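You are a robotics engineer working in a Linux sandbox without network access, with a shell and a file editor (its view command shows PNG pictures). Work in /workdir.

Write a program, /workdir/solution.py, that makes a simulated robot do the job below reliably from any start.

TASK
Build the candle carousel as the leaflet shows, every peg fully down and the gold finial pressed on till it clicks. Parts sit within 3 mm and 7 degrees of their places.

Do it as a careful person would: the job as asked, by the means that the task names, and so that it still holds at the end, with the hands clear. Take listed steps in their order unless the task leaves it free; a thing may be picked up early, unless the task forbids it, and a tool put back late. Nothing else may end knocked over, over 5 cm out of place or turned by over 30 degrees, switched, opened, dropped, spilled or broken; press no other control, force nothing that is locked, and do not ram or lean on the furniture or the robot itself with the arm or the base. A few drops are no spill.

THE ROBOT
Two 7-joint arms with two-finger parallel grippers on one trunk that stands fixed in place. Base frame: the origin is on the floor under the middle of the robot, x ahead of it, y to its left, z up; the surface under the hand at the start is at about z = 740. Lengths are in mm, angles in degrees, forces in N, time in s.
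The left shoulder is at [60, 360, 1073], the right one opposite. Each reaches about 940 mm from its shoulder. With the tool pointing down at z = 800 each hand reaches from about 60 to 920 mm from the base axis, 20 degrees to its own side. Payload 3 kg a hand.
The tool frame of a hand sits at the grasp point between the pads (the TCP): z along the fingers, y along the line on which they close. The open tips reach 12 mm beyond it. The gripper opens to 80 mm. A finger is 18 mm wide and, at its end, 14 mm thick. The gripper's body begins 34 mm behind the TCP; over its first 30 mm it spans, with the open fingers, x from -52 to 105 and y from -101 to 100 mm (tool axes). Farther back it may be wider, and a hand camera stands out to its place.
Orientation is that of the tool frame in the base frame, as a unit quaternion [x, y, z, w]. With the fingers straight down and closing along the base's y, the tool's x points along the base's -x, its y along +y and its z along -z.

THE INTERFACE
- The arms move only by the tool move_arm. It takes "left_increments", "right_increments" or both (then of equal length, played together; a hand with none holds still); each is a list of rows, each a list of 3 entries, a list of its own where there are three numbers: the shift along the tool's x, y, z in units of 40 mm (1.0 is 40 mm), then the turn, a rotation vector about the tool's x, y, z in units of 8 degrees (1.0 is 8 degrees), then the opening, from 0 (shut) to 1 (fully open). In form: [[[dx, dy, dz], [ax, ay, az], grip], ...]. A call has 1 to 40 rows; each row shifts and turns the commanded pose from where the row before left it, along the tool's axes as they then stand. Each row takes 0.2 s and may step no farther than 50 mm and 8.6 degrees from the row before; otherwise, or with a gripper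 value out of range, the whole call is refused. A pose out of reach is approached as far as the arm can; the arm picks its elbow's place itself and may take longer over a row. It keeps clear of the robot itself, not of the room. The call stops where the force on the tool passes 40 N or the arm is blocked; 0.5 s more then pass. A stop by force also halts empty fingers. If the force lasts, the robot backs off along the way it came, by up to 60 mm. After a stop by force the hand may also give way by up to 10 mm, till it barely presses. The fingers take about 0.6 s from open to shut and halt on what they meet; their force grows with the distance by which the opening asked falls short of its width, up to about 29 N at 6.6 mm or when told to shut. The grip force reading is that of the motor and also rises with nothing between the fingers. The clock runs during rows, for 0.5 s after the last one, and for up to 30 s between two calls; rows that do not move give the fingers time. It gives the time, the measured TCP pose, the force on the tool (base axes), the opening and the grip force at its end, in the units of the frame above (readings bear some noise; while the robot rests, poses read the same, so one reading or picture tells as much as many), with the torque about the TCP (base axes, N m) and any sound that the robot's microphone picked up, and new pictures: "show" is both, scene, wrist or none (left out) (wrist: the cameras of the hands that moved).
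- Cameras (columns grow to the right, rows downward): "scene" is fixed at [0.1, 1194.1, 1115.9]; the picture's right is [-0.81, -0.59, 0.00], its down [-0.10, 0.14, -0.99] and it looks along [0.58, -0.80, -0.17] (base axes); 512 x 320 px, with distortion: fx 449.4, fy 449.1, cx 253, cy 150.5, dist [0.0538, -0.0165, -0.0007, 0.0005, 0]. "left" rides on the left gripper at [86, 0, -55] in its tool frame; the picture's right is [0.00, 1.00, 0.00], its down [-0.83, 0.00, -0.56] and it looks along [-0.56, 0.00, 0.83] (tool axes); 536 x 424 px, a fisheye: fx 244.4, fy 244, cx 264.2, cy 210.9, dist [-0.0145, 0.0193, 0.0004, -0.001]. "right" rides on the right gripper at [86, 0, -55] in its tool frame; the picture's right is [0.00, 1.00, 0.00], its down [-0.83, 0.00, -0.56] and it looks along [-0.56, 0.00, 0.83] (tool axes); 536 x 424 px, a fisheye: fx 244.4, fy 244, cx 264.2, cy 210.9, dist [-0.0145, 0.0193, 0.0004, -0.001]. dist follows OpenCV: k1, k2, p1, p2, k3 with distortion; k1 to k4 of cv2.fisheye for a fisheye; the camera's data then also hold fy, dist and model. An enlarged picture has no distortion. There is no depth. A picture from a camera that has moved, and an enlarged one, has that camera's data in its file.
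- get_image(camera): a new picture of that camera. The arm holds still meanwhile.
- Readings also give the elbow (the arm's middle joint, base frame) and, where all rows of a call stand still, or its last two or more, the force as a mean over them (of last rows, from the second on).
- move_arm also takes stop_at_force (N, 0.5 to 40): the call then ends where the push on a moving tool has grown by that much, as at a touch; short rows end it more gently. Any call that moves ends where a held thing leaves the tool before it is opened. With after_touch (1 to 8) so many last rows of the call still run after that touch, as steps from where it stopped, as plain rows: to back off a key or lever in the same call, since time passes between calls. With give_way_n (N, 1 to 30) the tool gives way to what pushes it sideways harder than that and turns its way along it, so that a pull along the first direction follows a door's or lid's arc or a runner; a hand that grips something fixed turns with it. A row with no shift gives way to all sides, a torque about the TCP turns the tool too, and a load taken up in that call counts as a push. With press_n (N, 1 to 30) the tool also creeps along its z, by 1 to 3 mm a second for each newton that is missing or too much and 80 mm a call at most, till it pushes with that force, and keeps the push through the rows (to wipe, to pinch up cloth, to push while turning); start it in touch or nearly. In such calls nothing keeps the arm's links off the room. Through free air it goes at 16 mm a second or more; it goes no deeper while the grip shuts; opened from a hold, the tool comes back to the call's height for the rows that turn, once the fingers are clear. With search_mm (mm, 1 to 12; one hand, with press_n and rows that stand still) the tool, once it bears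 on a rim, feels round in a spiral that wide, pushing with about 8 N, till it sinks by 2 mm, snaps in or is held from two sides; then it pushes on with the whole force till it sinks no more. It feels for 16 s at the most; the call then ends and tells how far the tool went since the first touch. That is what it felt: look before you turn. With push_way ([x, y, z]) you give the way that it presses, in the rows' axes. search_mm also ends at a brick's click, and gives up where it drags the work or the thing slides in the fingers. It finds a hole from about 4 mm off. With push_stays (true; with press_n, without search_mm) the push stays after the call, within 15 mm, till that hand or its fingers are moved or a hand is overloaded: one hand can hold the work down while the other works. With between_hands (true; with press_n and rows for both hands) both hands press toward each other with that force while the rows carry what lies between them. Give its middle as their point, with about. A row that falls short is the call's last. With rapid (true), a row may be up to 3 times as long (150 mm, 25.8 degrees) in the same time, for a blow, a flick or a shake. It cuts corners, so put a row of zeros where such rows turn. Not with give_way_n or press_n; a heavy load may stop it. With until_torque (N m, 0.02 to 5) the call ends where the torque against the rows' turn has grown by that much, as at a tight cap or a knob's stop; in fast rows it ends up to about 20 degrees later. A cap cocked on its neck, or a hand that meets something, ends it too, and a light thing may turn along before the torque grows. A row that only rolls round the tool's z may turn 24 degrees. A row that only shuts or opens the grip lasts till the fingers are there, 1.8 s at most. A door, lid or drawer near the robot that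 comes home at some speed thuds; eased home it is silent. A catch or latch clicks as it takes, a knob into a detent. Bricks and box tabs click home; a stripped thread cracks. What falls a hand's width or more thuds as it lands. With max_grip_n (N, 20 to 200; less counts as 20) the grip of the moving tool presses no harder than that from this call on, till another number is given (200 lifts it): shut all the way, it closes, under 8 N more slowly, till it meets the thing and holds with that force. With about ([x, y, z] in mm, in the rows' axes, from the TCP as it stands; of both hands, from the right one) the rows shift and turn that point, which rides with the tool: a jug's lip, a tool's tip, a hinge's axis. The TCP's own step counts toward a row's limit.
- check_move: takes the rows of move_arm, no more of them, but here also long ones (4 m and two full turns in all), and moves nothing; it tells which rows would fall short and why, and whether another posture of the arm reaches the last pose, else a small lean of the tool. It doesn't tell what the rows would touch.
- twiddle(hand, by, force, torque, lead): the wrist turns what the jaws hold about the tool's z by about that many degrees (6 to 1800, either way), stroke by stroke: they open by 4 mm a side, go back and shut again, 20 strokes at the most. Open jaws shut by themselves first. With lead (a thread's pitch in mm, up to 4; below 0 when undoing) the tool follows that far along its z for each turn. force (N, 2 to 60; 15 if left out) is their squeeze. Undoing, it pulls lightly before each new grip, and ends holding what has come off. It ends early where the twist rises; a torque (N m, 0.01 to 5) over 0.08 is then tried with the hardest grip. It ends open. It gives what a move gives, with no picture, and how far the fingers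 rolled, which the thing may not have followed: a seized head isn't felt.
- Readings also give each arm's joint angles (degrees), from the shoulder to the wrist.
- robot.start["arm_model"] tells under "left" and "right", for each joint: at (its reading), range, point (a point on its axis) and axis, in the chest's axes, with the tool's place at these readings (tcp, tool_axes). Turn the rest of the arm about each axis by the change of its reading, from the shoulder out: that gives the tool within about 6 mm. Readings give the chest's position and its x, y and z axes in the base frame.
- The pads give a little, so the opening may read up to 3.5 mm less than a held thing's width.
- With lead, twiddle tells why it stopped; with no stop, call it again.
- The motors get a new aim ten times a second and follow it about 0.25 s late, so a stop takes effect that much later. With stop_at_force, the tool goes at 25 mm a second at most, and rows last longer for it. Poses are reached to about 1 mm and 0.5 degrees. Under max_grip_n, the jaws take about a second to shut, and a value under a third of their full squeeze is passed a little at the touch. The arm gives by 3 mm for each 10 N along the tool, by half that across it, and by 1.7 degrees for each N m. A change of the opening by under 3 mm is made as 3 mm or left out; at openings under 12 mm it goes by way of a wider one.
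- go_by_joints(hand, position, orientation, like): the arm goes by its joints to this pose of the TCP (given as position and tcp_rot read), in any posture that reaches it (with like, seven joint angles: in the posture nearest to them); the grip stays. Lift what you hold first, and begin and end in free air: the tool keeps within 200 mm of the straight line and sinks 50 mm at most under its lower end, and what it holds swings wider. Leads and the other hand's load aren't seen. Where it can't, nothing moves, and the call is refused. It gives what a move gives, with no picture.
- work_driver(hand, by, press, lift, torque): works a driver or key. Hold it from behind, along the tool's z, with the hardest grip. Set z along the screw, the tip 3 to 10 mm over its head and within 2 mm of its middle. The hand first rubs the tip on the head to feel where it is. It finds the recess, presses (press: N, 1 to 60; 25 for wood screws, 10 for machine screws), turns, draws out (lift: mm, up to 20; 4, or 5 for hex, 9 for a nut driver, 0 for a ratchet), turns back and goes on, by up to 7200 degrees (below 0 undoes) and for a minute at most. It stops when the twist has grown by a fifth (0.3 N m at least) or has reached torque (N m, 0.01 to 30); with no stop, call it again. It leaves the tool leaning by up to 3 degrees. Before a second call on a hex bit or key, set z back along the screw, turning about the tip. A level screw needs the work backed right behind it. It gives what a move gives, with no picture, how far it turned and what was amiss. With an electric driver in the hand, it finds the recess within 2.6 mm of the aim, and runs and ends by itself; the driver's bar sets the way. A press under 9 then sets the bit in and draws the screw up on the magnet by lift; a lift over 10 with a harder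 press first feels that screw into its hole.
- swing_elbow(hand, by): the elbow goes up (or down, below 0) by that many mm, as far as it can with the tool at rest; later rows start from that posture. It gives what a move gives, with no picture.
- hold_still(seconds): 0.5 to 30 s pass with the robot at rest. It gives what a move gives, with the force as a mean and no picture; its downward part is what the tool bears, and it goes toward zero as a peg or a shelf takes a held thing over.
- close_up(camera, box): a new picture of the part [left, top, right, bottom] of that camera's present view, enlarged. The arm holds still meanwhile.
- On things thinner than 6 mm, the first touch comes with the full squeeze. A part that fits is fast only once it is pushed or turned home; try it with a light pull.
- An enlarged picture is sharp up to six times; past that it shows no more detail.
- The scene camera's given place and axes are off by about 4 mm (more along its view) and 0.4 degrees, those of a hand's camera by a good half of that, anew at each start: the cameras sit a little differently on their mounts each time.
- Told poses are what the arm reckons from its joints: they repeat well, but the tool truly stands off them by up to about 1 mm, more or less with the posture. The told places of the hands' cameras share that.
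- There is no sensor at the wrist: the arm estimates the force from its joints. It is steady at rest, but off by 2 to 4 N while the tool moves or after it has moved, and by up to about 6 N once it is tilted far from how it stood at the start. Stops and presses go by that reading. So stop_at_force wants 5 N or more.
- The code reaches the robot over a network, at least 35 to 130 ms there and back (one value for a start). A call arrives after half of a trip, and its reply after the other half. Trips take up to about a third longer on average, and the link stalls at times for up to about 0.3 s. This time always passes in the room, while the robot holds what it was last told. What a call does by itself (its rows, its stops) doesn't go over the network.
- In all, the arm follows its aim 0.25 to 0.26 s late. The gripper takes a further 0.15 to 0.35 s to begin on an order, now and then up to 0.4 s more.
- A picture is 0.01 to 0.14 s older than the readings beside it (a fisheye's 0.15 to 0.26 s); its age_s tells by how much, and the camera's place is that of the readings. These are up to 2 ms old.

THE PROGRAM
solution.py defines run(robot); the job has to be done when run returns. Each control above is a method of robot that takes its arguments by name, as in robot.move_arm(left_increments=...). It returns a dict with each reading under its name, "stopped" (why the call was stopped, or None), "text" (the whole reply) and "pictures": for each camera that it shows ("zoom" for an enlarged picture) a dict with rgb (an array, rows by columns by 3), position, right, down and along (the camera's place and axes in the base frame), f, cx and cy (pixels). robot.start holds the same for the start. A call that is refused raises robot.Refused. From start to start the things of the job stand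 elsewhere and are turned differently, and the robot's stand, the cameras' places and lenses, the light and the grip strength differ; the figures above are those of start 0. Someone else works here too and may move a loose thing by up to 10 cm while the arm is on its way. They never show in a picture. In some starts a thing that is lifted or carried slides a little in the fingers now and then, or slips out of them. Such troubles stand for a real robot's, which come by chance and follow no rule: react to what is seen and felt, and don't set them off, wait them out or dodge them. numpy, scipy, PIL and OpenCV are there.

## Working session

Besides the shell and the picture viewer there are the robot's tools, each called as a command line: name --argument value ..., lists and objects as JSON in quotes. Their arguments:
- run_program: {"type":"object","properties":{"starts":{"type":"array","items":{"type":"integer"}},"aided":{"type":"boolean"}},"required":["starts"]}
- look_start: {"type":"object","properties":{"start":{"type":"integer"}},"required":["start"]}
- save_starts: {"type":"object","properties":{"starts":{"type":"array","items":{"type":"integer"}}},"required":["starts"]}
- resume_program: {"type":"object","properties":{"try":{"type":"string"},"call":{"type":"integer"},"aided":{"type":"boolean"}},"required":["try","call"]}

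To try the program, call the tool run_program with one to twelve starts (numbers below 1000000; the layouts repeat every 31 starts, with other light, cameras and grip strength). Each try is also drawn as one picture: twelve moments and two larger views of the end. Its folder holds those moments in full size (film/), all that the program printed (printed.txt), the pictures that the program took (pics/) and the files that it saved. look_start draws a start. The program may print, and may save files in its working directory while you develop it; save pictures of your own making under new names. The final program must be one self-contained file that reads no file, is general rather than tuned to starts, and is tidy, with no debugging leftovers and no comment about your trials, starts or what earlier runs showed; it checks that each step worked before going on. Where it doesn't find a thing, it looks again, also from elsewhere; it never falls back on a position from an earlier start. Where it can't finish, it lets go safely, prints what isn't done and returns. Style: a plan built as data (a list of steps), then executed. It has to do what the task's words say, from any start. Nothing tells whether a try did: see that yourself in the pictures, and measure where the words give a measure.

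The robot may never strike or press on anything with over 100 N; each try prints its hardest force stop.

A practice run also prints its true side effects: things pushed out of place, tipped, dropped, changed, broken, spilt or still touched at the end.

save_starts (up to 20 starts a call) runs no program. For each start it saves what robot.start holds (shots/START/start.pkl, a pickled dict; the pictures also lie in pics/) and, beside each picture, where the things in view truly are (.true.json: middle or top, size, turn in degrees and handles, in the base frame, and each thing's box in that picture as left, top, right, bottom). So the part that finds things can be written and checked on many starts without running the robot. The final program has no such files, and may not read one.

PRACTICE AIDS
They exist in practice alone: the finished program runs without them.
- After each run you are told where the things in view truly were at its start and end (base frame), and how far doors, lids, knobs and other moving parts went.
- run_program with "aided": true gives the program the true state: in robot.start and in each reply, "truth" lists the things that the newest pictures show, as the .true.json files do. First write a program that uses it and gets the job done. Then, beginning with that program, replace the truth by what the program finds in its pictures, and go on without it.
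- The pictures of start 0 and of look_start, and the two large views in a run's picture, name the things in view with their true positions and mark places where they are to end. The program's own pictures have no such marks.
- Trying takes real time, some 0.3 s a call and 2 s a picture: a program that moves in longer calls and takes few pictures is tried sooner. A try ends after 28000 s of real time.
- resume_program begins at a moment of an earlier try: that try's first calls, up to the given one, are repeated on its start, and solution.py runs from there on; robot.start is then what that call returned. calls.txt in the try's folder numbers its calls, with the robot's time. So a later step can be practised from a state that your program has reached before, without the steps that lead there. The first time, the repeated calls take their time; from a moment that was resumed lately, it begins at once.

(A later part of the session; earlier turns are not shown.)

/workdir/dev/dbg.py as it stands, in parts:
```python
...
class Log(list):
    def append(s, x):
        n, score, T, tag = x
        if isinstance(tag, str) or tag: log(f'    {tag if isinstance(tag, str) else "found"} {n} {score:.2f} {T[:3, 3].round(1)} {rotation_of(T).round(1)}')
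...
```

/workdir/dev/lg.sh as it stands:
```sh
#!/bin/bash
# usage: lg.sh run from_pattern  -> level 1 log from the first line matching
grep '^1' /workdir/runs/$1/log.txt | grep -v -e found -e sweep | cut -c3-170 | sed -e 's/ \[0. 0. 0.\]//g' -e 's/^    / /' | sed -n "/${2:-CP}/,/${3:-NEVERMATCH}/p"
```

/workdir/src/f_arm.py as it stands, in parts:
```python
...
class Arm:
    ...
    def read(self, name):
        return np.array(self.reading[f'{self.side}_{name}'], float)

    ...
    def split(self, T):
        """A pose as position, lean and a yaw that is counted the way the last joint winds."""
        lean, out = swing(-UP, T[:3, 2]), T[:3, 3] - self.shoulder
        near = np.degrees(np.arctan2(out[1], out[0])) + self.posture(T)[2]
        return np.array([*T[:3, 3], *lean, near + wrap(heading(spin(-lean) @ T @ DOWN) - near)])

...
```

```bash
cd /workdir; for d in runs/02[2-9]_* runs/01*_* runs/020* runs/021*; do [ -f $d/log.txt ] || continue; if grep -q "is not where it was" $d/log.txt; then echo "== $d"; grep '^1' $d/log.txt | grep -v -e sweep | cut -c3-150 | grep -B3 -A22 -m1 "is not where it was" | grep -E "review|again|TROUBLE|True|correct plinth" | head -9; fi; done 2>/dev/null | head -230
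```

```text
== runs/023_start0
    correct plinth 0.38 [660.3  39.  739.5] [ 0.1  0.2 -2.6]
    TROUBLE the hub is not where it was 0.00 [0. 0. 0.] [0. 0. 0.]
    correct plinth 0.42 [660.4  39.1 739.7] [-0.  -0.1 -2.7]
    TROUBLE the hub is not where it was 0.00 [0. 0. 0.] [0. 0. 0.]
    correct plinth 0.38 [660.6  38.9 739.5] [ 0.2  0.1 -1.2]
    TROUBLE the hub is not where it was 0.00 [0. 0. 0.] [0. 0. 0.]
== runs/023_start28
    correct plinth 0.39 [689.    3.  739.3] [ 0.   0.2 14.3]
    TROUBLE the hub is not where it was 0.00 [0. 0. 0.] [0. 0. 0.]
== runs/023_start3
    correct plinth 0.02 [764.1 134.8 740.6] [ 0.3 -0.2  1.6]
    correct plinth 0.59 [696.  127.8 739.6] [-0.1 -0.2  5.2]
    TROUBLE the plinth is not where it was 0.00 [0. 0. 0.] [0. 0. 0.]
    review turntable 0.79 [821.5 548.  747.2] [-0.4  0.  97.3]
CP 83 take  left turntable at [821. 548. 775.] tilt 15 twist 0 w6 firm True [  0.13  -0.5  123.93] real 165
    review snowman 0.68 [863.1 343.2 748.2] [ -0.8  -0.9 -11.4]
CP 110 take  left snowman at [863. 344. 781.] tilt 31 twist 0 w19 firm True [-4.    0.   43.73] real 225
== runs/024_start33
    review snowman 0.13 [906.2 -68.1 757.9] [  57.4   86.9 -110.5]
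    again snowman 0.19 [900.2 -65.3 763.5] [ 73.   74.2 -47.9]
    TROUBLE a snowman is not where it was 0.00 [0. 0. 0.] [0. 0. 0.]
    correct plinth 0.74 [637.8 112.8 739.9] [-0.  -0.  30.5]
    TROUBLE a snowman was not found 0.00 [0. 0. 0.] [0. 0. 0.]
== runs/024_start54
    review hub 0.01 [ 874.5 -393.4  748.6] [ -4.7   0.2 -47. ]
    again hub 0.01 [ 874.5 -393.4  748.6] [ -4.7   0.2 -47. ]
    TROUBLE a hub is not where it was 0.00 [0. 0. 0.] [0. 0. 0.]
    review hub 0.92 [ 898.1 -482.4  740.3] [-0.2  0.3 36.5]
CP 439 take  right hub at [ 898. -482.  752.] tilt 30 twist 0 w56 firm True [ 0.71  0.71 16.73] real 1200
    review finial 0.87 [ 743.3 -335.   755.7] [  2.6  84.6 -10.6]
CP 461 take  right finial at [ 762. -338.  758.] tilt 5 twist 0 w21 firm True [ 5.  0. 25.] real 1261
== runs/025_start32
    review candle 0.30 [ 921.5 -179.1  768.2] [-25.7  57.8 -47. ]
    again candle 0.33 [ 985.1 -180.6  783.5] [ 134.5   -5.5 -116.8]
    TROUBLE a candle is not where it was 0.00 [0. 0. 0.] [0. 0. 0.]
    review candle 0.36 [ 930.8 -117.5  759.5] [ 70.4  74.3 -62. ]
    again candle 0.47 [ 932.6 -126.6  747.9] [ 48.9  95.3 -94.9]
    review candle 0.37 [ 931.9 -126.2  748.6] [  41.2  102.  -103. ]
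    again candle 0.47 [ 930.4 -169.8  746.4] [-55.   88.   84.5]
    review candle 0.35 [932.8 -60.6 748.8] [ 67.3  71.1 -77.5]
    again candle 0.38 [923.2 -59.  753.2] [ 27.1 114.8 -93.4]
== runs/025_start37
    review vane 0.33 [ 698.  -306.6  826.1] [-55.8  14.4  92.8]
    again vane 0.33 [ 698.  -306.6  826.1] [-55.8  14.4  92.8]
    TROUBLE a vane is not where it was 0.00 [0. 0. 0.] [0. 0. 0.]
    review vane 0.25 [ 724.5 -240.3  755. ] [ 55.9 -88.4 -75.2]
    again vane 0.75 [ 686.8 -334.4  759.3] [-8.9 -9.5 84.7]
    review vane 0.59 [ 687.3 -330.9  760.8] [126.  115.   11.4]
    again vane 0.69 [ 686.  -329.3  759.6] [-16.2  -5.4  82.6]
CP 609 take  right vane at [ 690. -281.  763.] tilt 26 twist 0 w9 firm True [23.75  0.   11.85] real 1753
    review vane 0.59 [ 573.2 -388.1  758.4] [ 115.1 -111.9  -37.4]
== runs/025_start52
    review hub 0.02 [ 900.1 -360.2  752.2] [ -9.2  -8.7 109. ]
    again hub 0.02 [ 900.1 -360.2  752.2] [ -9.2  -8.7 109. ]
    TROUBLE a hub is not where it was 0.00 [0. 0. 0.] [0. 0. 0.]
    review hub 0.90 [ 855.7 -355.9  747. ] [  0.1  -0.  -14. ]
CP 421 take  right hub at [ 856. -356.  759.] tilt 15 twist 0 w56 firm True [-0.5  -0.13 16.93] real 1178
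    review finial 0.87 [ 787.5 -230.   755. ] [  85.8   57.3 -108. ]
    review finial 0.80 [ 712.  -481.2  746.9] [ 71.3 -50.2  58.4]
CP 461 take  right finial at [ 712. -500.  749.] tilt 37 twist 0 w21 firm True [-7.41  0.   26.41] real 1270
== runs/027_start50
    correct plinth 0.01 [773.6  76.1 739.2] [  0.1   0.4 -50.2]
    correct plinth 0.70 [708.  101.  739.7] [  0.2   0.2 -49.5]
    TROUBLE the plinth is not where it was 0.00 [0. 0. 0.] [0. 0. 0.]
    review turntable 0.84 [835.6 450.4 746.8] [ -0.1  -0.2 137.3]
CP 83 take  left turntable at [835. 450. 775.] tilt 15 twist 0 w6 firm True [ -0.45  -0.26 123.93] real 928
    review snowman 0.77 [596.9 256.1 746.9] [ 0.3 -0.2 17.4]
CP 110 take  left snowman at [597. 256. 780.] tilt 30 twist 0 w19 firm True [-4.    0.   43.73] real 1029
== runs/027_start60
    review hub 0.01 [ 861.9 -302.7  745.5] [  7.7  -4.6 136.4]
    again hub 0.01 [ 861.9 -302.7  745.5] [  7.7  -4.6 136.4]
    TROUBLE a hub is not where it was 0.00 [0. 0. 0.] [0. 0. 0.]
    review hub 0.92 [ 827.8 -355.4  739.9] [ 0.2  0.  83.1]
    review hub 0.92 [ 827.8 -355.7  739.5] [-0.3 -0.1 83.1]
CP 371 take  right hub at [ 828. -356.  751.] tilt 0 twist 0 w56 firm True [-0.  0. 17.] real 2108
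    review finial 0.83 [ 605.5 -291.7  754. ] [-52.6  64.9  33.6]
CP 393 take  right finial at [ 615. -275.  757.] tilt 37 twist 0 w21 firm True [-7.41  0.   26.41] real 2212
== runs/027_start73
    review vane 0.07 [690.    9.8 889.2] [-6.3 -3.5 35.2]
    again vane 0.07 [690.    9.8 889.2] [-6.3 -3.5 35.2]
    TROUBLE a vane is not where it was 0.00 [0. 0. 0.] [0. 0. 0.]
    correct plinth 0.47 [678.   -2.8 739.7] [-0.2  0.1  9.5]
    review vane 0.82 [ 859.2 -221.   763.9] [  2.9   3.3 -94.6]
    review vane 0.08 [ 756.9 -202.   763.5] [  0.7  98.6 141.2]
    again vane 0.35 [ 757.7 -209.4  757.4] [  2.   90.8 150.7]
    TROUBLE a vane is not where it was 0.00 [0. 0. 0.] [0. 0. 0.]
    review vane 0.31 [ 863.3 -217.6  754.8] [ 48.3 -75.9 -81. ]
== runs/027_start83
    review snowman 0.08 [785.6 479.5 734.6] [ 10.7  24.  -83.2]
    again snowman 0.28 [793.3 427.5 741.7] [-57.8  40.4  68.9]
    TROUBLE a snowman is not where it was 0.00 [0. 0. 0.] [0. 0. 0.]
    review snowman 0.74 [791.4 470.1 750.4] [ 63.1  73.1 -76.1]
CP 167 take  left snowman at [792. 437. 752.] tilt 3 twist 0 w23 firm True [-5.  0. 22.] real 1259
    review snowman 0.64 [707.5 229.8 760.7] [-4.6 93.7 -3.7]
CP 184 take  left snowman at [740. 230. 758.] tilt 19 twist 0 w19 firm True [ 7.93  0.   42.52] real 1310
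    review snowman 0.73 [827.2 410.8 758.5] [ 68.8  73.2 -71.6]
    review snowman 0.73 [827.4 410.8 758.3] [ 71.6  68.4 -67.6]
== runs/028_start116
    review hub 0.06 [ 884.2 -398.4  753.7] [ -32.     0.4 -161.1]
    again hub 0.06 [ 884.2 -398.4  753.7] [ -32.     0.4 -161.1]
    TROUBLE a hub is not where it was 0.00 [0. 0. 0.] [0. 0. 0.]
    review hub 0.92 [ 937.6 -428.   740.3] [  -0.1   -0.1 -108. ]
    review hub 0.93 [ 937.8 -427.9  740. ] [  -0.1   -0.1 -108. ]
    TROUBLE there is no way to take a hub 0.00 [0. 0. 0.] [0. 0. 0.]
    review hub 0.93 [ 937.7 -427.9  740.2] [  -0.1   -0.1 -108. ]
    review hub 0.92 [ 937.6 -427.8  740. ] [  -0.1   -0.1 -108. ]
    TROUBLE there is no way to take a hub 0.00 [0. 0. 0.] [0. 0. 0.]
== runs/028_start74
    review vane 0.10 [657.1  72.6 890.8] [-7.7 -0.6 14.3]
    again vane 0.10 [657.1  72.6 890.8] [-7.7 -0.6 14.3]
    TROUBLE a vane is not where it was 0.00 [0. 0. 0.] [0. 0. 0.]
    correct plinth 0.46 [637.4  70.5 739.4] [ 0.1  0.  36.8]
    correct plinth 0.48 [637.4  70.7 740. ] [-0.   0.3 36.7]
    correct plinth 0.43 [637.5  70.  740.1] [-0.1  0.5 36.8]
    review vane 0.79 [ 561.2 -100.2  765.2] [  3.2   2.9 -84.9]
CP 528 take  left vane at [ 566. -153.  766.] tilt 12 twist 0 w9 firm True [26.28  0.   11.98] real 2273 MB (638, 530)
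== runs/028_start88
    review hub 0.01 [ 849.7 -389.1  752.2] [ 7.9 12.4 67.3]
    again hub 0.01 [ 849.7 -389.1  752.2] [ 7.9 12.4 67.3]
    TROUBLE a hub is not where it was 0.00 [0. 0. 0.] [0. 0. 0.]
    review hub 0.93 [ 879.  -460.8  739.7] [  0.1   0.3 -68.4]
CP 340 take  right hub at [ 879. -461.  751.] tilt 15 twist 0 w56 firm True [-0.52  0.   16.93] real 1351 MB (616, 575)
    review finial 0.74 [ 724.8 -267.8  754.3] [ 62.3  61.  -55.5]
CP 363 take  right finial at [ 728. -287.  757.] tilt 38 twist 0 w21 firm True [-7.41  0.   26.41] real 1469 MB (616, 575)
== runs/029_start128
    review turntable 0.03 [912.2 369.3 740.9] [  0.7 -11.6 -20.5]
    again turntable 0.07 [925.7 385.5 786.8] [-119.9   51.1  107.9]
    TROUBLE a turntable is not where it was 0.00 [0. 0. 0.] [0. 0. 0.]
    review turntable 0.84 [951.8 390.6 739.8] [ -9.3  15.2 -18.5]
    review turntable 0.85 [951.8 390.7 739.6] [ -9.3  15.1 -18.5]
    TROUBLE there is no way to take a turntable 0.00 [0. 0. 0.] [0. 0. 0.]
    review turntable 0.82 [951.6 390.7 740.1] [ -9.3  15.2 -18.6]
    review turntable 0.83 [951.4 390.7 740.1] [ -9.3  15.3 -18.5]
    TROUBLE there is no way to take a turntable 0.00 [0. 0. 0.] [0. 0. 0.]
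== runs/029_start134
    review vane 0.19 [628.6 270.  758.4] [ 54.9 -54.8  34.4]
    again vane 0.19 [628.6 270.  758.4] [ 54.9 -54.8  34.4]
    TROUBLE a vane is not where it was 0.00 [0. 0. 0.] [0. 0. 0.]
    review vane 0.79 [635.3 249.7 761.1] [-31.1  16.4 -26.3]
    again vane 0.79 [635.3 249.7 761.1] [-31.1  16.4 -26.3]
CP 751 take  left vane at [682. 226. 757.] tilt 20 twist 16 w9 firm True [23.  0. 13.] real 3192 MB (350, 302)
== runs/019_start10
    correct plinth 0.19 [629.9  16.4 740.1] [  0.3  -0.1 -11.1]
    correct plinth 0.03 [ 688.7 -247.   739.7] [-0.3  0.3 26.9]
    TROUBLE the hub is not where it was 0.00 [0. 0. 0.] [0. 0. 0.]
    correct plinth 0.15 [630.7  16.5 740.7] [  0.2   0.3 -11.5]
    correct plinth 0.04 [ 677.7 -247.4  739.7] [-0.1 -0.  15.7]
    TROUBLE the hub is not where it was 0.00 [0. 0. 0.] [0. 0. 0.]
    correct plinth 0.23 [630.2  17.  740.5] [ -0.1   0.2 -11.2]
    correct plinth 0.22 [630.1  17.  740.1] [  0.    0.2 -10.9]
    True vane 0.40 [ 439.4 -267.3  747.8] [61.9 55.7 78.5]
== runs/019_start11
    review snowman 0.04 [737.7 360.4 770.1] [ 94.   49.8 -74.3]
    again snowman 0.22 [736.3 315.1 784. ] [-127.1  -23.1   93.4]
    TROUBLE a snowman is not where it was 0.00 [0. 0. 0.] [0. 0. 0.]
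    True snowman 0.50 [696.8 305.3 760.3] [-121.2   11.8  111.1]
    review snowman 0.76 [696.6 306.  760.7] [-120.5   13.5  113. ]
    review snowman 0.73 [696.4 306.3 760.6] [-118.4   10.   112.2]
    review snowman 0.76 [661.4  81.8 752.7] [-96.2 -52.   90.7]
CP 229 take  right snowman at [629.  82. 751.] tilt 48 twist 0 w19 firm True [-7.41  0.   43.41] real 589
    review pillar 0.85 [596.8 365.3 749.9] [0.  0.2 4. ]
== runs/020_start16
    review candle 0.06 [ 252.1 -194.   745.6] [ 18.    4.7 -73.4]
    again candle 0.06 [ 252.1 -194.   745.6] [ 18.    4.7 -73.4]
    TROUBLE a candle is not where it was 0.00 [0. 0. 0.] [0. 0. 0.]
    review candle 0.07 [ 323.  -359.8  743.8] [ 1.  -0.1  1.6]
    again candle 0.08 [ 357.7 -358.7  745.1] [  96.5  -50.4 -112.8]
    TROUBLE a candle is not where it was 0.00 [0. 0. 0.] [0. 0. 0.]
    review candle 0.55 [ 498.3 -173.9  747.1] [  0.2  -0.6 -15.5]
CP 371 take  right candle at [ 497. -174.  774.] tilt 15 twist 0 w13 firm True [-0.52  0.   44.93] real 1026
== runs/020_start25
    review snowman 0.06 [732.1 204.  748.4] [ 11.  -12.2   9. ]
    again snowman 0.06 [732.1 204.  748.4] [ 11.  -12.2   9. ]
    TROUBLE a snowman is not where it was 0.00 [0. 0. 0.] [0. 0. 0.]
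    correct plinth 0.71 [636.1  71.  740.2] [ 0.2  0.  74.7]
    correct plinth 0.73 [635.9  71.2 740.5] [ 0.3 -0.1 74.6]
    review snowman 0.72 [549.6 385.7 748.6] [-0.1 -0.7  0.8]
CP 187 take  left snowman at [549. 386. 781.] tilt 46 twist 0 w19 firm True [-4.41  0.   43.41] real 557
```

```bash
cd /workdir; python - <<'E'
import re,numpy as np
txt=open('dev/lay.txt').read().split('== start')[1:]
for b in txt:
    n=b.split()[0]; out=[]
    for l in b.split('\n')[1:]:
        if not l.strip(): continue
        name=l.split()[0]
        best=0
        for m in re.finditer(r'\((-?\d+),(-?\d+),(-?\d+)',l):
            p=np.array(list(map(float,m.groups())))
            d=min(np.linalg.norm(p-np.array([60,s*360,1073])) for s in (1,-1)); best=max(best,d)
        out.append(f'{name[:4]} {best:.0f}')
    print(n,*out)
E
```

```text
0 cano 773 hub 880 pill 744 plin 794 snow 877 turn 886 vane 882
1 cano 791 hub 825 pill 742 plin 779 snow 882 turn 820 vane 871
2 cano 774 hub 863 pill 754 plin 800 snow 716 turn 910 vane 889
3 cano 774 hub 835 pill 754 plin 803 snow 856 turn 825 vane 906
4 cano 776 hub 846 pill 737 plin 798 snow 908 turn 883 vane 875
5 cano 684 hub 732 pill 650 plin 705 snow 770 turn 747 vane 812
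6 cano 686 hub 747 pill 646 plin 763 snow 704 turn 779 vane 772
7 cano 790 hub 868 pill 733 plin 757 snow 712 turn 827 vane 853
8 cano 728 hub 829 pill 698 plin 725 snow 617 turn 816 vane 844
9 cano 686 hub 792 pill 646 plin 690 snow 768 turn 719 vane 797
10 cano 692 hub 772 pill 641 plin 738 snow 799 turn 752 vane 772
11 cano 755 hub 838 pill 702 plin 863 snow 845 turn 871 vane 858
12 cano 676 hub 754 pill 623 plin 735 snow 647 turn 751 vane 804
13 cano 797 hub 815 pill 740 plin 796 snow 723 turn 845 vane 897
14 cano 683 hub 809 pill 654 plin 730 snow 791 turn 724 vane 796
15 cano 677 hub 779 pill 622 plin 765 snow 859 turn 714 vane 773
16 cano 641 hub 657 pill 619 plin 662 snow 731 turn 719 vane 766
17 cano 719 hub 634 pill 664 plin 763 snow 801 turn 780 vane 828
18 cano 784 hub 867 pill 729 plin 791 snow 687 turn 859 vane 868
19 cano 776 hub 844 pill 737 plin 838 snow 665 turn 821 vane 873
20 cano 684 hub 788 pill 664 plin 705 snow 690 turn 732 vane 805
21 cano 831 hub 901 pill 785 plin 863 snow 841 turn 920 vane 921
22 cano 777 hub 838 pill 749 plin 790 snow 868 turn 883 vane 890
23 cano 772 hub 881 pill 722 plin 809 snow 688 turn 787 vane 861
24 cano 766 hub 680 pill 744 plin 786 snow 714 turn 863 vane 899
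25 cano 713 hub 794 pill 681 plin 726 snow 655 turn 839 vane 814
26 cano 734 hub 851 pill 697 plin 735 snow 836 turn 831 vane 836
27 cano 692 hub 734 pill 646 plin 770 snow 616 turn 733 vane 783
28 cano 822 hub 931 pill 788 plin 832 snow 728 turn 923 vane 928
29 cano 774 hub 867 pill 763 plin 764 snow 621 turn 841 vane 906
30 cano 736 hub 800 pill 679 plin 764 snow 615 turn 757 vane 820
```

```bash
cd /workdir; for s in 134 139; do echo "=== $s"; dev/lg.sh 029_start$s | grep -n -B14 -A22 "TROUBLE" | cut -c1-150; done | head -300
```

```text
=== 134
8-CP 46 fetch ['turntable']  real 230 MB (301, 257)
9- review turntable 0.72 [747.7 437.6 739.1] [-13.5  12.5  32.6]
10-CP 51 take  left turntable at [751. 445. 767.] tilt 5 twist 0 w6 firm True [ -0.5   -0.13 123.93] real 248 MB (340, 299)
11- grip w5.5 turntable 0.62 [ 0.  -0.1 -0.6] [-0.1  0.1  0.2]
12-CP 58 set_in ['turntable'] [632.  19. 749.] tilt 15 blind 4.1 real 270 MB (340, 257)
13- grip w5.5 turntable 0.67 [ 0.2 -0.1 -0.4] [-0.1 -0.  -0.1]
14- base plinth 0.54 [-0.9  0.  -1. ] [-0.  -0.  -0.2]
15- down 0.0 0.0  turntable -0.68 [ 1.  -0.1 -0. ]
16- seated turntable 0.67 [ 0.1 -0.5 -1. ] [0.  0.3 0.1]
17-CP 69 fetch ['snowman']  real 320 MB (340, 258)
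18- review snowman 0.73 [561.8 269.6 747.2] [-0.2 -0.  -1.3]
19-CP 76 take  right snowman at [562. 270. 780.] tilt 30 twist 0 w19 firm True [-4.    0.   43.73] real 349 MB (340, 299)
20- grip w18.5 snowman 0.62 [-0.  -1.1  0.2] [-1.3 -0.  -0.7]
21-CP 83 set_in ['snowman'] [602.  25. 762.] tilt 30 blind 0.0 real 366 MB (340, 258)
22: TROUBLE a part slipped out of the right hand 0.00
23-CP 88 look_for   real 384 MB (340, 258)
24-CP 88 scan   real 384 MB (340, 258)
25- correct plinth 0.67 [632.4  18.2 739.5] [ -0.1   0.  -11.9]
26-CP 104 fetch ['snowman']  real 432 MB (340, 259)
27- review snowman 0.75 [571.9  35.8 771.9] [-72.8  62.7  43.6]
28-CP 109 take  left snowman at [579.  68. 770.] tilt 48 twist 0 w19 firm True [-7.41  0.   43.41] real 453 MB (342, 300)
29- grip w18.1 snowman 0.58 [-0.3  0.1  0. ] [0.  0.2 0.4]
30-CP 116 set_in ['snowman'] [652.  41. 762.] tilt 45 blind 0.0 real 477 MB (342, 259)
31- grip w18.1 snowman 0.23 [ 0.2 -0.   0. ] [-0.1 -0.2  0.2]
32- base turntable 0.37 [-0.6  0.8  0.4] [ 0.3  0.2 -0.1]
33- down 0.0 0.0  snowman -0.93 [ 0.3 -0.2 -0. ]
34- seated snowman 0.60 [ 0.3 -0.3 -0.2] [ 0.2 -0.4  0. ]
35-CP 126 fetch ['snowman']  real 523 MB (342, 259)
36- review snowman 0.77 [773.1 275.3 746.7] [ 0.  -0.1 13.9]
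37-CP 131 take  left snowman at [773. 275. 780.] tilt 30 twist 0 w19 firm True [ 7.    0.   43.73] real 546 MB (342, 300)
38- grip w18.2 snowman 0.61 [0.5 0.5 0.1] [ 0.5 -0.4 -0.9]
39-CP 139 set_in ['snowman'] [641. -10. 763.] tilt 30 blind 5.1 real 568 MB (342, 259)
40- grip w18.2 snowman 0.62 [-2.3 -1.3 -0.9] [-1.5  2.1  3.1]
41- base turntable 0.45 [ 0.2  0.1 -0.5] [0.1 0.2 0.3]
42- down 0.0 0.0  snowman -0.95 [ 0.6 -0.7 -0. ]
43- seated snowman 0.59 [ 0.3 -0.3  0.2] [-0.3  0.2 -0. ]
44-CP 150 fetch ['snowman']  real 616 MB (342, 259)
--
69- base turntable 0.39 [ 0.1 -0.2  0.2] [-0.3 -2.8  0.4]
70- touch ray [ 0.59 -0.79 -0.19] snowman -0.80 [ 1.2 -1.8  0.6]
71- down 0.0 0.0  snowman 9.54 [ 0.4 -0.3 -0. ]
72- grip w17.6 snowman 0.27 [-0.  -0.3 -0. ] [-0.3  0.1 -0.4]
73- base turntable 0.34 [-1.1  0.2 -0.7] [-0.2  0.2 -0.3]
74- down -1.3 0.0  snowman 7.91 [ 0.1  0.2 -0. ]
75- grip w17.6 snowman 0.39 [-0.   0.2  0. ] [ 0.2 -0.   0.2]
76- base turntable 0.38 [ 1.1 -0.4  0.5] [-0.7 -2.9  0.5]
77- touch ray [ 0.59 -0.79 -0.18] snowman -0.83 [ 0.8 -2.8  0.6]
78- down 1.3 -0.0  snowman 9.77 [-0.5  0.1 -0. ]
79- grip w17.6 snowman 0.35 [-0.  0. -0.]
80- base turntable 0.41 [-0.1 -0.1  0.1] [-0.1 -2.8 -0.2]
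81- touch ray [ 0.6  -0.78 -0.19] snowman -0.59 [-0.8  0.9  0.4]
82- down 0.0 0.0  snowman 9.56 [ 0.3  0.  -0. ]
83: TROUBLE the snowman did not go in 0.00
84-CP 220 set_in ['snowman'] [603.  23. 763.] tilt 45 blind 0.0 real 850 MB (344, 262)
85- grip w17.6 snowman 0.30 [-0.  -0.2 -0. ] [-0.2  0.1 -0.3]
86- base turntable 0.35 [-0.5  0.1 -0.5] [-0.2 -0.  -0.3]
87- down 0.0 0.0  snowman 8.29 [ 0.2  0.4 -0. ]
88- grip w17.6 snowman 0.37 [0.2 0.2 0. ] [ 0.2 -0.2  0.4]
89- base turntable 0.42 [0.9 0.  0.6] [-0.4 -2.9  0.3]
90- touch ray [ 0.59 -0.78 -0.18] snowman -0.81 [ 0.  -1.4  0.6]
91- down 0.0 0.0  snowman 9.38 [-0.1 -0.4 -0. ]
92- grip w17.6 snowman 0.35 [-0.1 -0.  -0. ] [-0.   0.1 -0.1]
93- base turntable 0.38 [-0.4 -0.1 -0.2] [-0.4 -2.6  0.1]
94- touch ray [ 0.6  -0.78 -0.18] snowman -0.75 [-0.4  0.2  0.5]
95- down -1.3 0.0  snowman 9.64 [ 0.2  0.4 -0. ]
96- grip w17.6 snowman 0.30 [-0.1 -0.2 -0. ] [-0.2  0.1 -0.3]
97- base turntable 0.36 [-0.4  0.1 -0.6] [-0.2  0.  -0.4]
98- down -1.3 0.0  snowman 8.18 [ 0.8 -0.2 -0. ]
99- grip w17.6 snowman 0.38 [-0.   0.2  0.1] [ 0.2 -0.   0.2]
100- base turntable 0.40 [ 0.6 -0.1  0.6] [-0.6 -2.9  0.3]
101- touch ray [ 0.59 -0.79 -0.18] snowman -0.73 [-0.1 -1.8  0.5]
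102- down 1.3 0.0  snowman 9.66 [-0.5 -0.1 -0. ]
103- grip w17.4 snowman 0.36 [-0.2 -0.  -0. ] [ 0.   0.2 -0.2]
104- base turntable 0.39 [0.1 0.1 0.1] [ 0.  -2.8  0.3]
105- touch ray [ 0.6  -0.78 -0.18] snowman -0.72 [-0.1  0.7  0.5]
--
273- again vane 0.85 [ 618.5 -236.2  760.3] [-32.8 -12.7  91. ]
274- over? vane -0.06 [ 618.5 -235.9  759.7] [-32.5 -12.6  91. ]
275-CP 659 take  right vane at [ 616. -183.  751.] tilt 7 twist 22 w9 firm True [12.48  0.    9.93] real 2760 MB (350, 309)
276- grip w8.3 vane 0.71 [-2.7  0.1  2.8] [ 1.1 -2.1  0.4]
277-CP 667 hand_over   real 2785 MB (350, 268)
278- meeting [0.36 0.36 0.34] vane 0.36 [ 0.1 -0.   0.4] [-0.9 -0.2 -0.2]
279- meeting [0.55 0.55 0.41] vane 0.55 [ 2.9  0.3 -1.1] [-0.5 -0.7 -1.2]
280- grip w2.5 vane 0.40 [ 0.   0.4 -0.7] [-0.5 -0.4 -0.2]
281-CP 681 hand_over   real 2841 MB (350, 268)
282- meeting [0.64 0.64 0.6 ] vane 0.64 [ 0.6 -3.5 -0.9] [-2.1  2.8  2.3]
283- meeting [0.6  0.6  0.52] vane 0.60 [-0.9  0.9 -0.2] [-0.4 -0.2  0.1]
284- grip w8.6 vane 0.46 [ 2.6  0.1 14.1] [-177.8    0.1   17. ]
285-CP 697 hand_over   real 2913 MB (350, 268)
286- meeting [0.38 0.4  0.42] vane 0.40 [-3.  -1.7  5.5] [-2.   9.5  0.2]
287: TROUBLE the vane has shifted in the fingers 0.00
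288-CP 704 hand_over   real 2958 MB (350, 268)
289- meeting [0.34 0.34 0.35] vane 0.34 [0.1 0.4 0.6] [ 0.4 -0.7  0.4]
290- meeting [0.37 0.37 0.4 ] vane 0.37 [ 0.2 -0.2  0.1] [-0.2 -0.  -0.3]
291- grip w2.5 vane 0.48 [0.1 0.1 0.2] [-0.4  0.1 -0. ]
292-CP 720 lay_down   real 3034 MB (350, 268)
293-CP 727 fetch ['vane']  real 3079 MB (350, 268)
294- review vane 0.19 [628.6 270.  758.4] [ 54.9 -54.8  34.4]
295- again vane 0.19 [628.6 270.  758.4] [ 54.9 -54.8  34.4]
296- over? vane 0.00 [629.1 259.6 759.3] [-103.2  -44.3  -64.1]
297: TROUBLE a vane is not where it was 0.00
298-CP 732 look_for   real 3096 MB (350, 268)
299-CP 732 scan   real 3096 MB (350, 268)
300- correct left tray 0.58 [645.3 298.9 739.3] [0.4 0.1 0.2]
301-CP 746 fetch ['vane']  real 3150 MB (350, 261)
302- review vane 0.79 [635.3 249.7 761.1] [-31.1  16.4 -26.3]
303- again vane 0.79 [635.3 249.7 761.1] [-31.1  16.4 -26.3]
304- over? vane -0.07 [635.3 249.7 761.1] [-31.1  16.3 -26.3]
305-CP 751 take  left vane at [682. 226. 757.] tilt 20 twist 16 w9 firm True [23.  0. 13.] real 3192 MB (350, 302)
306- grip w8.1 vane 0.67 [ 1.2  0.2 -0.1] [ 0.2 -0.5 -0.1]
307-CP 758 set_in ['vane'] [646.   6. 893.] tilt 1 blind 0.0 real 3216 MB (350, 261)
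308- grip w8.1 vane 0.56 [-0.1 -0.1  0. ] [-0.1  0.   0.1]
309- base hub 0.58 [ 0.5  0.1 -0.5] [-0.4 -2.5  0.3]
310- down 0.0 0.0  vane -1.52 [ 0.6 -0.4 -0. ]
311- grip w8.1 vane 0.43 [ 0.  -0.1  0. ] [-0.3  0.1  0.1]
312- seated vane 0.53 [-0.5 -0.5 -0. ] [1.  1.5 0.2]
313-CP 769 inspect   real 3271 MB (350, 264)
314- base plinth 0.43 [-0.2 -0.4  0. ] [-0.1 -0.1  0.2]
315- base hub 0.51 [-0.2 -0.1  0.1] [ 0.1 -0.1 -0. ]
316- inspect 0.99 finial 0.67 [-0.1 -0.2 -0.6] [-0.2  0.3 -0. ]
317- inspect 0.69 candle 0.52 [-7.  -1.9  0.5] [-1.9  7.9 -1.7]
318- inspect 0.69 candle 0.51 [-0.2  0.1 -0.2] [0.2 0.2 0. ]
319- inspect 0.69 candle 0.58 [ 0.  -0.2 -0.2] [-0.8 -0.1  0. ]
=== 139
1-CP 0 survey   real 0 MB (114, 109)
2- calibrate pads 0.79 [-1.8  1.1  2.9] [-0.1  0.   0.2]
3- calibrate pads 0.78 [ 2.1  0.  -0.4] [ 0.1  0.  -0.1]
4- correct right tray 0.43 [ 630.4 -288.   740.7] [-0.8  0.1 -2.3]
5- correct left tray 0.43 [629.1 328.5 740.8] [1.3 0.3 4.9]
6- correct plinth 0.70 [683.2  49.9 738.9] [ 0.1  0.1 38.2]
7-CP 46 draw_near   real 260 MB (293, 249)
8-CP 46 shove ['plinth', 'plinth']  real 260 MB (293, 249)
9- base plinth 0.68 [ 0.5 -1.   0.1] [-0.3 -0.1  0. ]
10- base plinth 0.58 [ 0.8 -0.5  0. ] [-0.1 -0.  -0.5]
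11-CP 61 fetch ['turntable']  real 311 MB (414, 249)
12- review turntable 0.80 [722.7 434.4 746.8] [ -0.1  -0.2 -91.7]
13-CP 68 take  left turntable at [723. 435. 775.] tilt 15 twist 0 w6 firm True [ -0.    -0.52 123.93] real 341 MB (414, 291)
14: TROUBLE a part slipped out of the left hand 0.00
15-CP 74 look_for   real 358 MB (414, 250)
16-CP 74 scan   real 358 MB (414, 250)
17- correct left tray 0.41 [629.2 328.3 740.7] [1.4 0.3 4.9]
18-CP 88 fetch ['turntable']  real 406 MB (414, 254)
19- review turntable 0.84 [727.5 438.2 747.4] [-17.5  14.  -92.2]
20-CP 93 take  left turntable at [737. 439. 774.] tilt 6 twist 0 w6 firm True [ -0.    -0.52 123.93] real 434 MB (414, 295)
21- grip w5.3 turntable 0.77 [-0.2  0.6 -0.3] [0.2 0.1 0.2]
22-CP 100 set_in ['turntable'] [659.  38. 747.] tilt 15 blind 4.1 real 452 MB (414, 254)
23- grip w5.3 turntable 0.70 [-0.1  0.  -0.1] [-0.   0.1 -0. ]
24- base plinth 0.56 [ 0.5 -0.5  0.1] [-0.  -0.1 -0. ]
25- down 0.0 0.0  turntable -0.19 [ 0.2 -0.8 -0. ]
26- seated turntable 0.69 [-0.1 -0.3 -0.5] [-0.  -0.3  0.2]
27-CP 111 fetch ['snowman']  real 498 MB (414, 254)
28- review snowman 0.73 [620.7 377.5 747.2] [-0.2 -0.1 -0.8]
29-CP 116 take  left snowman at [621. 378. 780.] tilt 30 twist 0 w19 firm True [-7.    0.   43.73] real 515 MB (414, 295)
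30- grip w17.9 snowman 0.62 [-0.4  0.7  0.1] [0.9 0.4 0.1]
31-CP 123 set_in ['snowman'] [656.  68. 762.] tilt 30 blind 0.0 real 534 MB (414, 254)
32- grip w17.9 snowman 0.41 [-0.1  0.1 -0. ] [0.1 0.1 0.1]
33- base turntable 0.51 [-0.1 -0.4  0.1] [-0.  -0.2  0.2]
34- down 0.0 0.0  snowman 0.03 [ 0.5  0.2 -0. ]
35- seated snowman 0.65 [0.6 0.1 0.3] [-0.1 -0.2 -0. ]
36-CP 133 fetch ['snowman']  real 572 MB (414, 254)
```

```bash
cd /workdir; for d in runs/029_*; do echo "== $d"; dev/lg.sh $(basename $d) | grep -A12 "set_in" | grep -B2 -A1 meeting | cut -c1-150; done | head -120
```

```text
== runs/029_start116
== runs/029_start126
 base hub 0.70 [-0.1 -0.3 -0.7] [-1.9 -1.9  1.1]
 down 0.0 0.0  vane 0.09 [ 0.7  0.5 -0. ]
 meeting [0.47 0.49] vane 0.49 [ 2.6 -0.5  3.4] [-2.1 -0.4  0.2]
 seated vane 0.61 [-0.6  0.   0.1] [ 2.7 -2.3  0. ]
--
 base hub 0.51 [ 1.6 -0.   1.1] [ 1.6 -2.4 -0.3]
 down 0.0 0.0  vane -0.26 [ 0.4  0.1 -0. ]
 meeting [0.26 0.22] vane 0.26 [-0.5 -0.5 -0.9] [ 0.   0.4 -0.3]
 seated vane 0.67 [ 1.1 -0.5 -1.2] [-0.8  3.9  0.1]
== runs/029_start128
== runs/029_start131
 touch ray [ 0.57 -0.5  -0.65] vane 1.90 [-1.1  1.5 -0.3]
 down 0.0 0.0  vane -0.23 [ 0.   0.8 -0. ]
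 meeting [0.   0.02] vane 0.02 [ 0.  -0.1  0.3] [ 0.  39.7 -0.1]
 seated vane 0.53 [-0.  -0.5  0.6] [2.3 0.5 1.2]
== runs/029_start134
 base hub 0.61 [ 0.  -0.1  0.1] [-2.  -0.6 -0.5]
 down 0.0 0.0  vane -1.22 [ 0.5 -0.1 -0. ]
 meeting [0.61 0.61] vane 0.61 [-0.   0.4  0.4] [ 0.4 -0.4 -0.1]
 seated vane 0.54 [-0.8 -0.   0.1] [ 1.6 -2.1  0.6]
== runs/029_start139
== runs/029_start141
== runs/029_start144
== runs/029_start74
 base hub 0.49 [-0.1  0.   0.3] [-2.5 -1.  -0.2]
 down 0.0 0.0  vane -0.16 [ 0.6  0.1 -0. ]
 meeting [0.56 0.56] vane 0.56 [-0.9 -0.9  1. ] [-1.1  0.1  0.3]
 seated vane 0.69 [-0.6  0.   1. ] [ 1.3 -2.1  0.8]
```

```bash
cd /workdir; dev/lg.sh 029_start134 | sed -n '44,200p' | cut -c1-140; ls runs/029_start134 | grep -v -E "^(v|cp)[0-9]"
```

```text
CP 150 fetch ['snowman']  real 616 MB (342, 259)
 review snowman 0.69 [790.9 226.7 748. ] [ 0.1  0.1 -3.2]
 review snowman 0.74 [791.3 227.1 747. ] [-0.  -0.2 -8.3]
CP 160 take  left snowman at [791. 227. 780.] tilt 45 twist 0 w19 firm True [-7.41  0.   43.41] real 652 MB (342, 259)
 grip w17.7 snowman 0.49 [ 1.4 -0.   0.2] [-0.2 -1.7  0.7]
CP 168 set_in ['snowman'] [603.  25. 762.] tilt 43 blind 0.0 real 675 MB (342, 259)
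 grip w17.6 snowman 0.36 [-0.6 -0.1 -0.2] [ 0.   0.9 -0.5]
 base turntable 0.35 [ 0.5 -0.9  0.3] [-0.2  0.1  1.1]
 down 0.0 0.0  snowman 8.59 [-0.4  0.7 -0. ]
 grip w17.6 snowman 0.38 [-0.5  0.1 -0.1] [0.1 0.6 0.2]
 base turntable 0.35 [ 0.9 -0.   0.5] [-0.9 -2.8  0.7]
 touch ray [ 0.58 -0.79 -0.2 ] snowman -0.42 [ 0.7 -1.8  0.3]
 down 0.0 0.0  snowman 9.68 [-0.4  0.2 -0. ]
 grip w17.6 snowman 0.39 [-0.1  0.  -0. ] [0.  0.1 0.1]
 base turntable 0.42 [-0.4 -0.1 -0. ] [-0.6 -2.9  0.2]
 touch ray [ 0.59 -0.79 -0.19] snowman -0.45 [ 0.  -0.9  0.3]
 down 0.0 0.0  snowman 9.61 [ 0.2  0.  -0. ]
 grip w17.6 snowman 0.31 [-0.2 -0.2 -0.1] [-0.2  0.2 -0.4]
 base turntable 0.37 [-0.5 -0.  -0.6] [-0.2 -0.  -0.8]
 down 1.3 0.0  snowman 8.64 [-0.2 -0.1 -0. ]
 grip w17.6 snowman 0.37 [0.1 0.2 0.1] [ 0.2 -0.2  0.4]
 base turntable 0.38 [0.5 0.2 0.6] [-0.3 -2.8  0.5]
 touch ray [ 0.59 -0.79 -0.19] snowman -0.40 [-1.2  0.6  0.3]
 down -1.3 0.0  snowman 9.59 [-0.2 -0.3 -0. ]
 grip w17.6 snowman 0.38 [ 0.   0.1 -0. ] [ 0.1 -0.1  0.1]
 base turntable 0.39 [ 0.1 -0.2  0.2] [-0.3 -2.8  0.4]
 touch ray [ 0.59 -0.79 -0.19] snowman -0.80 [ 1.2 -1.8  0.6]
 down 0.0 0.0  snowman 9.54 [ 0.4 -0.3 -0. ]
 grip w17.6 snowman 0.27 [-0.  -0.3 -0. ] [-0.3  0.1 -0.4]
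 base turntable 0.34 [-1.1  0.2 -0.7] [-0.2  0.2 -0.3]
 down -1.3 0.0  snowman 7.91 [ 0.1  0.2 -0. ]
 grip w17.6 snowman 0.39 [-0.   0.2  0. ] [ 0.2 -0.   0.2]
 base turntable 0.38 [ 1.1 -0.4  0.5] [-0.7 -2.9  0.5]
 touch ray [ 0.59 -0.79 -0.18] snowman -0.83 [ 0.8 -2.8  0.6]
 down 1.3 -0.0  snowman 9.77 [-0.5  0.1 -0. ]
 grip w17.6 snowman 0.35 [-0.  0. -0.]
 base turntable 0.41 [-0.1 -0.1  0.1] [-0.1 -2.8 -0.2]
 touch ray [ 0.6  -0.78 -0.19] snowman -0.59 [-0.8  0.9  0.4]
 down 0.0 0.0  snowman 9.56 [ 0.3  0.  -0. ]
 TROUBLE the snowman did not go in 0.00
CP 220 set_in ['snowman'] [603.  23. 763.] tilt 45 blind 0.0 real 850 MB (344, 262)
 grip w17.6 snowman 0.30 [-0.  -0.2 -0. ] [-0.2  0.1 -0.3]
 base turntable 0.35 [-0.5  0.1 -0.5] [-0.2 -0.  -0.3]
 down 0.0 0.0  snowman 8.29 [ 0.2  0.4 -0. ]
 grip w17.6 snowman 0.37 [0.2 0.2 0. ] [ 0.2 -0.2  0.4]
 base turntable 0.42 [0.9 0.  0.6] [-0.4 -2.9  0.3]
 touch ray [ 0.59 -0.78 -0.18] snowman -0.81 [ 0.  -1.4  0.6]
 down 0.0 0.0  snowman 9.38 [-0.1 -0.4 -0. ]
 grip w17.6 snowman 0.35 [-0.1 -0.  -0. ] [-0.   0.1 -0.1]
 base turntable 0.38 [-0.4 -0.1 -0.2] [-0.4 -2.6  0.1]
 touch ray [ 0.6  -0.78 -0.18] snowman -0.75 [-0.4  0.2  0.5]
 down -1.3 0.0  snowman 9.64 [ 0.2  0.4 -0. ]
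 grip w17.6 snowman 0.30 [-0.1 -0.2 -0. ] [-0.2  0.1 -0.3]
 base turntable 0.36 [-0.4  0.1 -0.6] [-0.2  0.  -0.4]
 down -1.3 0.0  snowman 8.18 [ 0.8 -0.2 -0. ]
 grip w17.6 snowman 0.38 [-0.   0.2  0.1] [ 0.2 -0.   0.2]
 base turntable 0.40 [ 0.6 -0.1  0.6] [-0.6 -2.9  0.3]
 touch ray [ 0.59 -0.79 -0.18] snowman -0.73 [-0.1 -1.8  0.5]
 down 1.3 0.0  snowman 9.66 [-0.5 -0.1 -0. ]
 grip w17.4 snowman 0.36 [-0.2 -0.  -0. ] [ 0.   0.2 -0.2]
 base turntable 0.39 [0.1 0.1 0.1] [ 0.  -2.8  0.3]
 touch ray [ 0.6  -0.78 -0.18] snowman -0.72 [-0.1  0.7  0.5]
 down -2.6 -0.0  snowman 9.31 [ 0.3  0.2 -0. ]
 grip w17.4 snowman 0.38 [4.3 0.1 0.8] [ 0.  -3.2  0.5]
 base turntable 0.36 [-0.6 -0.1 -0.7] [-0.2  0.  -0.3]
 down -1.3 0.0  snowman 8.74 [-0.4  0.  -0. ]
 grip w17.4 snowman 0.40 [-0.8 -0.   0. ] [-0.1  1.   0.1]
 base turntable 0.40 [ 0.6 -0.1  0.6] [-0.8 -2.9  0.2]
 touch ray [ 0.59 -0.78 -0.22] snowman -0.24 [ 1.1 -2.1  0.2]
 down -2.6 0.0  snowman 0.09 [ 0.8  0.1 -0. ]
 seated snowman 0.55 [ 0.2  0.6 -0.5] [-0.6 -0.1  0. ]
CP 268 true_up   real 1042 MB (349, 267)
 base plinth 0.42 [-0.7  0.5 -0.2] [-0.  -0.1 -0. ]
 base turntable 0.44 [-0.2 -0.  -1.4] [-0.3 -0.  -2. ]
 heading lean 0.2 turntable -0.79
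CP 273 fetch ['pillar']  real 1060 MB (349, 267)
 review pillar 0.82 [638.9 389.4 748.1] [ 0.1 -0.  -6.7]
CP 278 take  left pillar at [639. 389. 800.] tilt 15 twist 0 w17 firm True [-0.52  0.   86.93] real 1085 MB (349, 308)
 grip w16.2 pillar 0.69 [-0.5  0.6  0.5] [ 0.3  0.3 -0.1]
CP 285 set_in ['pillar'] [699.   4. 747.] tilt 15 blind 0.0 real 1107 MB (349, 267)
 grip w16.2 pillar 0.60 [ 0.1 -0.2 -0. ] [-0.1 -0.1 -0. ]
 base plinth 0.41 [-0.7  0.7  0.9] [ 0.1 -0.1  0. ]
 down 0.0 0.0  pillar -0.81 [ 0.3  0.1 -0. ]
 seated pillar 0.68 [ 0.2 -0.4 -1.2] [ 0.1 -0.  -0. ]
CP 295 fetch ['pillar']  real 1156 MB (349, 267)
 review pillar 0.81 [584.2 389.8 748.3] [ 0.1 -0.1 11.8]
CP 300 take  left pillar at [584. 390. 800.] tilt 15 twist 0 w17 firm True [-0.52  0.   86.93] real 1175 MB (349, 308)
 grip w16.2 pillar 0.65 [0.1 0.5 0.2] [ 0.3 -0.1  0.1]
CP 307 set_in ['pillar'] [611.  84. 748.] tilt 15 blind 0.0 real 1194 MB (349, 267)
 grip w16.2 pillar 0.62 [-0. -0. -0.] [ 0.   0.1 -0. ]
 base plinth 0.44 [-0.3 -0.4 -0.7] [0.1 0.1 0.2]
 down 0.0 0.0  pillar -0.31 [ 0.5  0.4 -0. ]
 seated pillar 0.70 [ 0.4  0.2 -0.1] [ 0.1 -0.   0. ]
CP 318 fetch ['pillar']  real 1242 MB (349, 267)
 review pillar 0.82 [529.7 389.8 749. ] [-0.1 -0.  -6.2]
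CP 323 take  left pillar at [530. 390. 801.] tilt 15 twist 0 w17 firm True [ 0.52  0.   86.93] real 1261 MB (349, 308)
 grip w16.1 pillar 0.71 [-0.2  0.2 -0.3] [ 0.1  0.1 -0.1]
CP 330 set_in ['pillar'] [586. -32. 748.] tilt 15 blind 0.4 real 1279 MB (349, 267)
 grip w16.0 pillar 0.60 [ 0.3 -0.4 -0.1] [-0.3 -0.2  0. ]
 base plinth 0.41 [ 0.1  0.3 -0. ] [ 0.  -0.1  0.1]
 down 0.0 0.0  pillar 0.65 [-0.  -0.1 -0. ]
 seated pillar 0.75 [0.3 0.1 0.4] [-0.1  0.1 -0. ]
CP 341 fetch ['candle']  real 1332 MB (349, 267)
CP 343 unwind   real 1348 MB (349, 308)
  #345 t574.2 r n0 [ 615.  -348.9 1089.9] F[-0.7 -2.2  0.7] w33.0 q[   2    8   -5  104   11   80 -142]    JOINTS
 review candle 0.75 [ 584.6 -372.1  746.7] [-0.1 -0.2  6. ]
CP 350 take  right candle at [ 585. -372.  775.] tilt 15 twist 0 w13 firm True [-0.52  0.   44.93] real 1367 MB (349, 308)
 grip w12.1 candle 0.62 [ 2.1 -0.1  0.1] [-0.1 -2.7 -0. ]
CP 357 set_in ['candle'] [655. -51. 759.] tilt 12 blind 0.0 real 1392 MB (349, 267)
 grip w12.1 candle 0.56 [-0.1 -0.  -0.1] [-0.   0.1 -0.2]
 base plinth 0.49 [ 0.5  0.2 -0. ] [ 0.1 -0.  -0.3]
 down 0.0 0.0  candle -0.47 [-0.   0.7 -0. ]
 seated candle 0.71 [ 0.  -0.1 -0.7] [ 0. -0.  0.]
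CP 368 fetch ['candle']  real 1439 MB (349, 267)
 review candle 0.80 [ 633.6 -364.3  746.3] [-0.1 -0.1 -9.2]
CP 373 take  right candle at [ 634. -365.  775.] tilt 0 twist 0 w13 firm True [-0.  0. 45.] real 1457 MB (349, 308)
 grip w12.1 candle 0.58 [ 1.1 -0.   0. ] [-0.  -1.3  0. ]
CP 380 set_in ['candle'] [560.  34. 759.] tilt 1 blind 0.0 real 1481 MB (349, 267)
 grip w12.1 candle 0.61 [-0.1 -0.  -0.1] [-0.  0. -0.]
 base plinth 0.53 [ 0.5 -0.2  0.3] [ 0.1 -0.1  0. ]
 down 0.0 0.0  candle -0.60 [ 0.3  0.5 -0. ]
 seated candle 0.74 [-0.1  0.3 -0.8] [-0.1 -0.2  0. ]
CP 391 fetch ['candle']  real 1535 MB (349, 267)
 review candle 0.76 [ 535.1 -379.3  746.5] [0.4 0.1 9.7]
CP 396 take  right candle at [ 535. -379.  775.] tilt 0 twist 0 w13 firm True [-0.  0. 52.] real 1553 MB (349, 308)
 grip w12.0 candle 0.60 [ 0.6  0.4 -0.1] [ 0.4 -0.7  0. ]
CP 404 set_in ['candle'] [682.  74. 760.] tilt 1 blind 0.0 real 1575 MB (349, 267)
 grip w12.0 candle 0.67 [-0.1 -0.1 -0. ] [-0.1  0.1  0. ]
 base plinth 0.45 [-1.  -0.1 -0. ] [-0.2 -0.1  0.1]
 down 0.0 0.0  candle -0.84 [ 0.3  0.1 -0. ]
 seated candle 0.75 [ 0.2  0.  -0.8] [-0.1 -0.1  0. ]
CP 414 fetch ['canopy']  real 1629 MB (349, 267)
 review canopy 0.75 [650.2 247.8 755.4] [-0.2 -0.2  0.1]
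CP 421 take  left canopy at [650. 248. 759.] tilt 0 twist 0 w25 firm True [44.  0.  8.] real 1658 MB (349, 308)
 grip w24.3 canopy 0.71 [-0.3 -0.1 -0.2] [-0.2 -0.   0.1]
CP 428 set_in ['canopy'] [632.  19. 840.] tilt 0 blind 0.1 real 1677 MB (349, 267)
 grip w24.3 canopy 0.71 [-0. -0. -0.]
 base plinth 0.34 [ 0.5 -0.6 -0.3] [-0.1  0.  -0.1]
 down 0.0 0.0  canopy -0.34 [ 0.6  0.8 -0. ]
 seated canopy 0.68 [ 0.3  1.  -0.1] [-0.1  0.  -0. ]
CP 438 fetch ['hub']  real 1735 MB (349, 267)
 review hub 0.93 [ 767.2 -390.7  747.4] [ -0.1  -0.1 -63.7]
CP 445 take  right hub at [ 767. -391.  759.] tilt 15 twist 0 w56 firm True [-0.52  0.   16.93] real 1760 MB (349, 308)
 grip w54.7 hub 0.85 [0.2 0.1 0.3] [0.2 0.3 0.1]
CP 453 set_in ['hub'] [632.  18. 869.] tilt 15 blind 0.0 real 1785 MB (349, 267)
 grip w54.7 hub 0.81 [ 0.1 -0.  -0.1] [-0.  0. -0.]
 base plinth 0.47 [-0.3  0.8 -0.3] [-0.1 -0.1 -0.1]
 down 0.0 0.0  hub -0.65 [ 0.8  0.2 -0. ]
 seated hub 0.85 [ 0.1  0.2 -0.8] [-0.2 -0.   0.2]
CP 463 fetch ['finial']  real 1843 MB (349, 267)
 review finial 0.88 [ 669.9 -305.6  755.5] [  87.1   49.9 -101. ]
CP 468 take  right finial at [ 659. -321.  758.] tilt 6 twist 0 w21 firm True [ 5.  0. 25.] real 1857 MB (349, 308)
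 grip w19.4 finial 0.59 [-0.2 -0.  -1.3] [-0.2 -0.9 -3.3]
CP 475 set_in ['finial'] [632.  19. 893.] tilt 91 blind 0.1 real 1881 MB (349, 267)
 grip w19.4 finial 0.62 [0.  0.  0.1] [ 0.1 -0.1  0.3]
 base hub 0.72 [ 0.6 -0.1  0.2] [0.1 0.  0.1]
 down 0.0 0.0  finial 0.51 [ 0.6  0.3 -0. ]
calls.txt
end.pkl
film
film.png
log.txt
pics
printed.txt
solution.py
start.pkl
```

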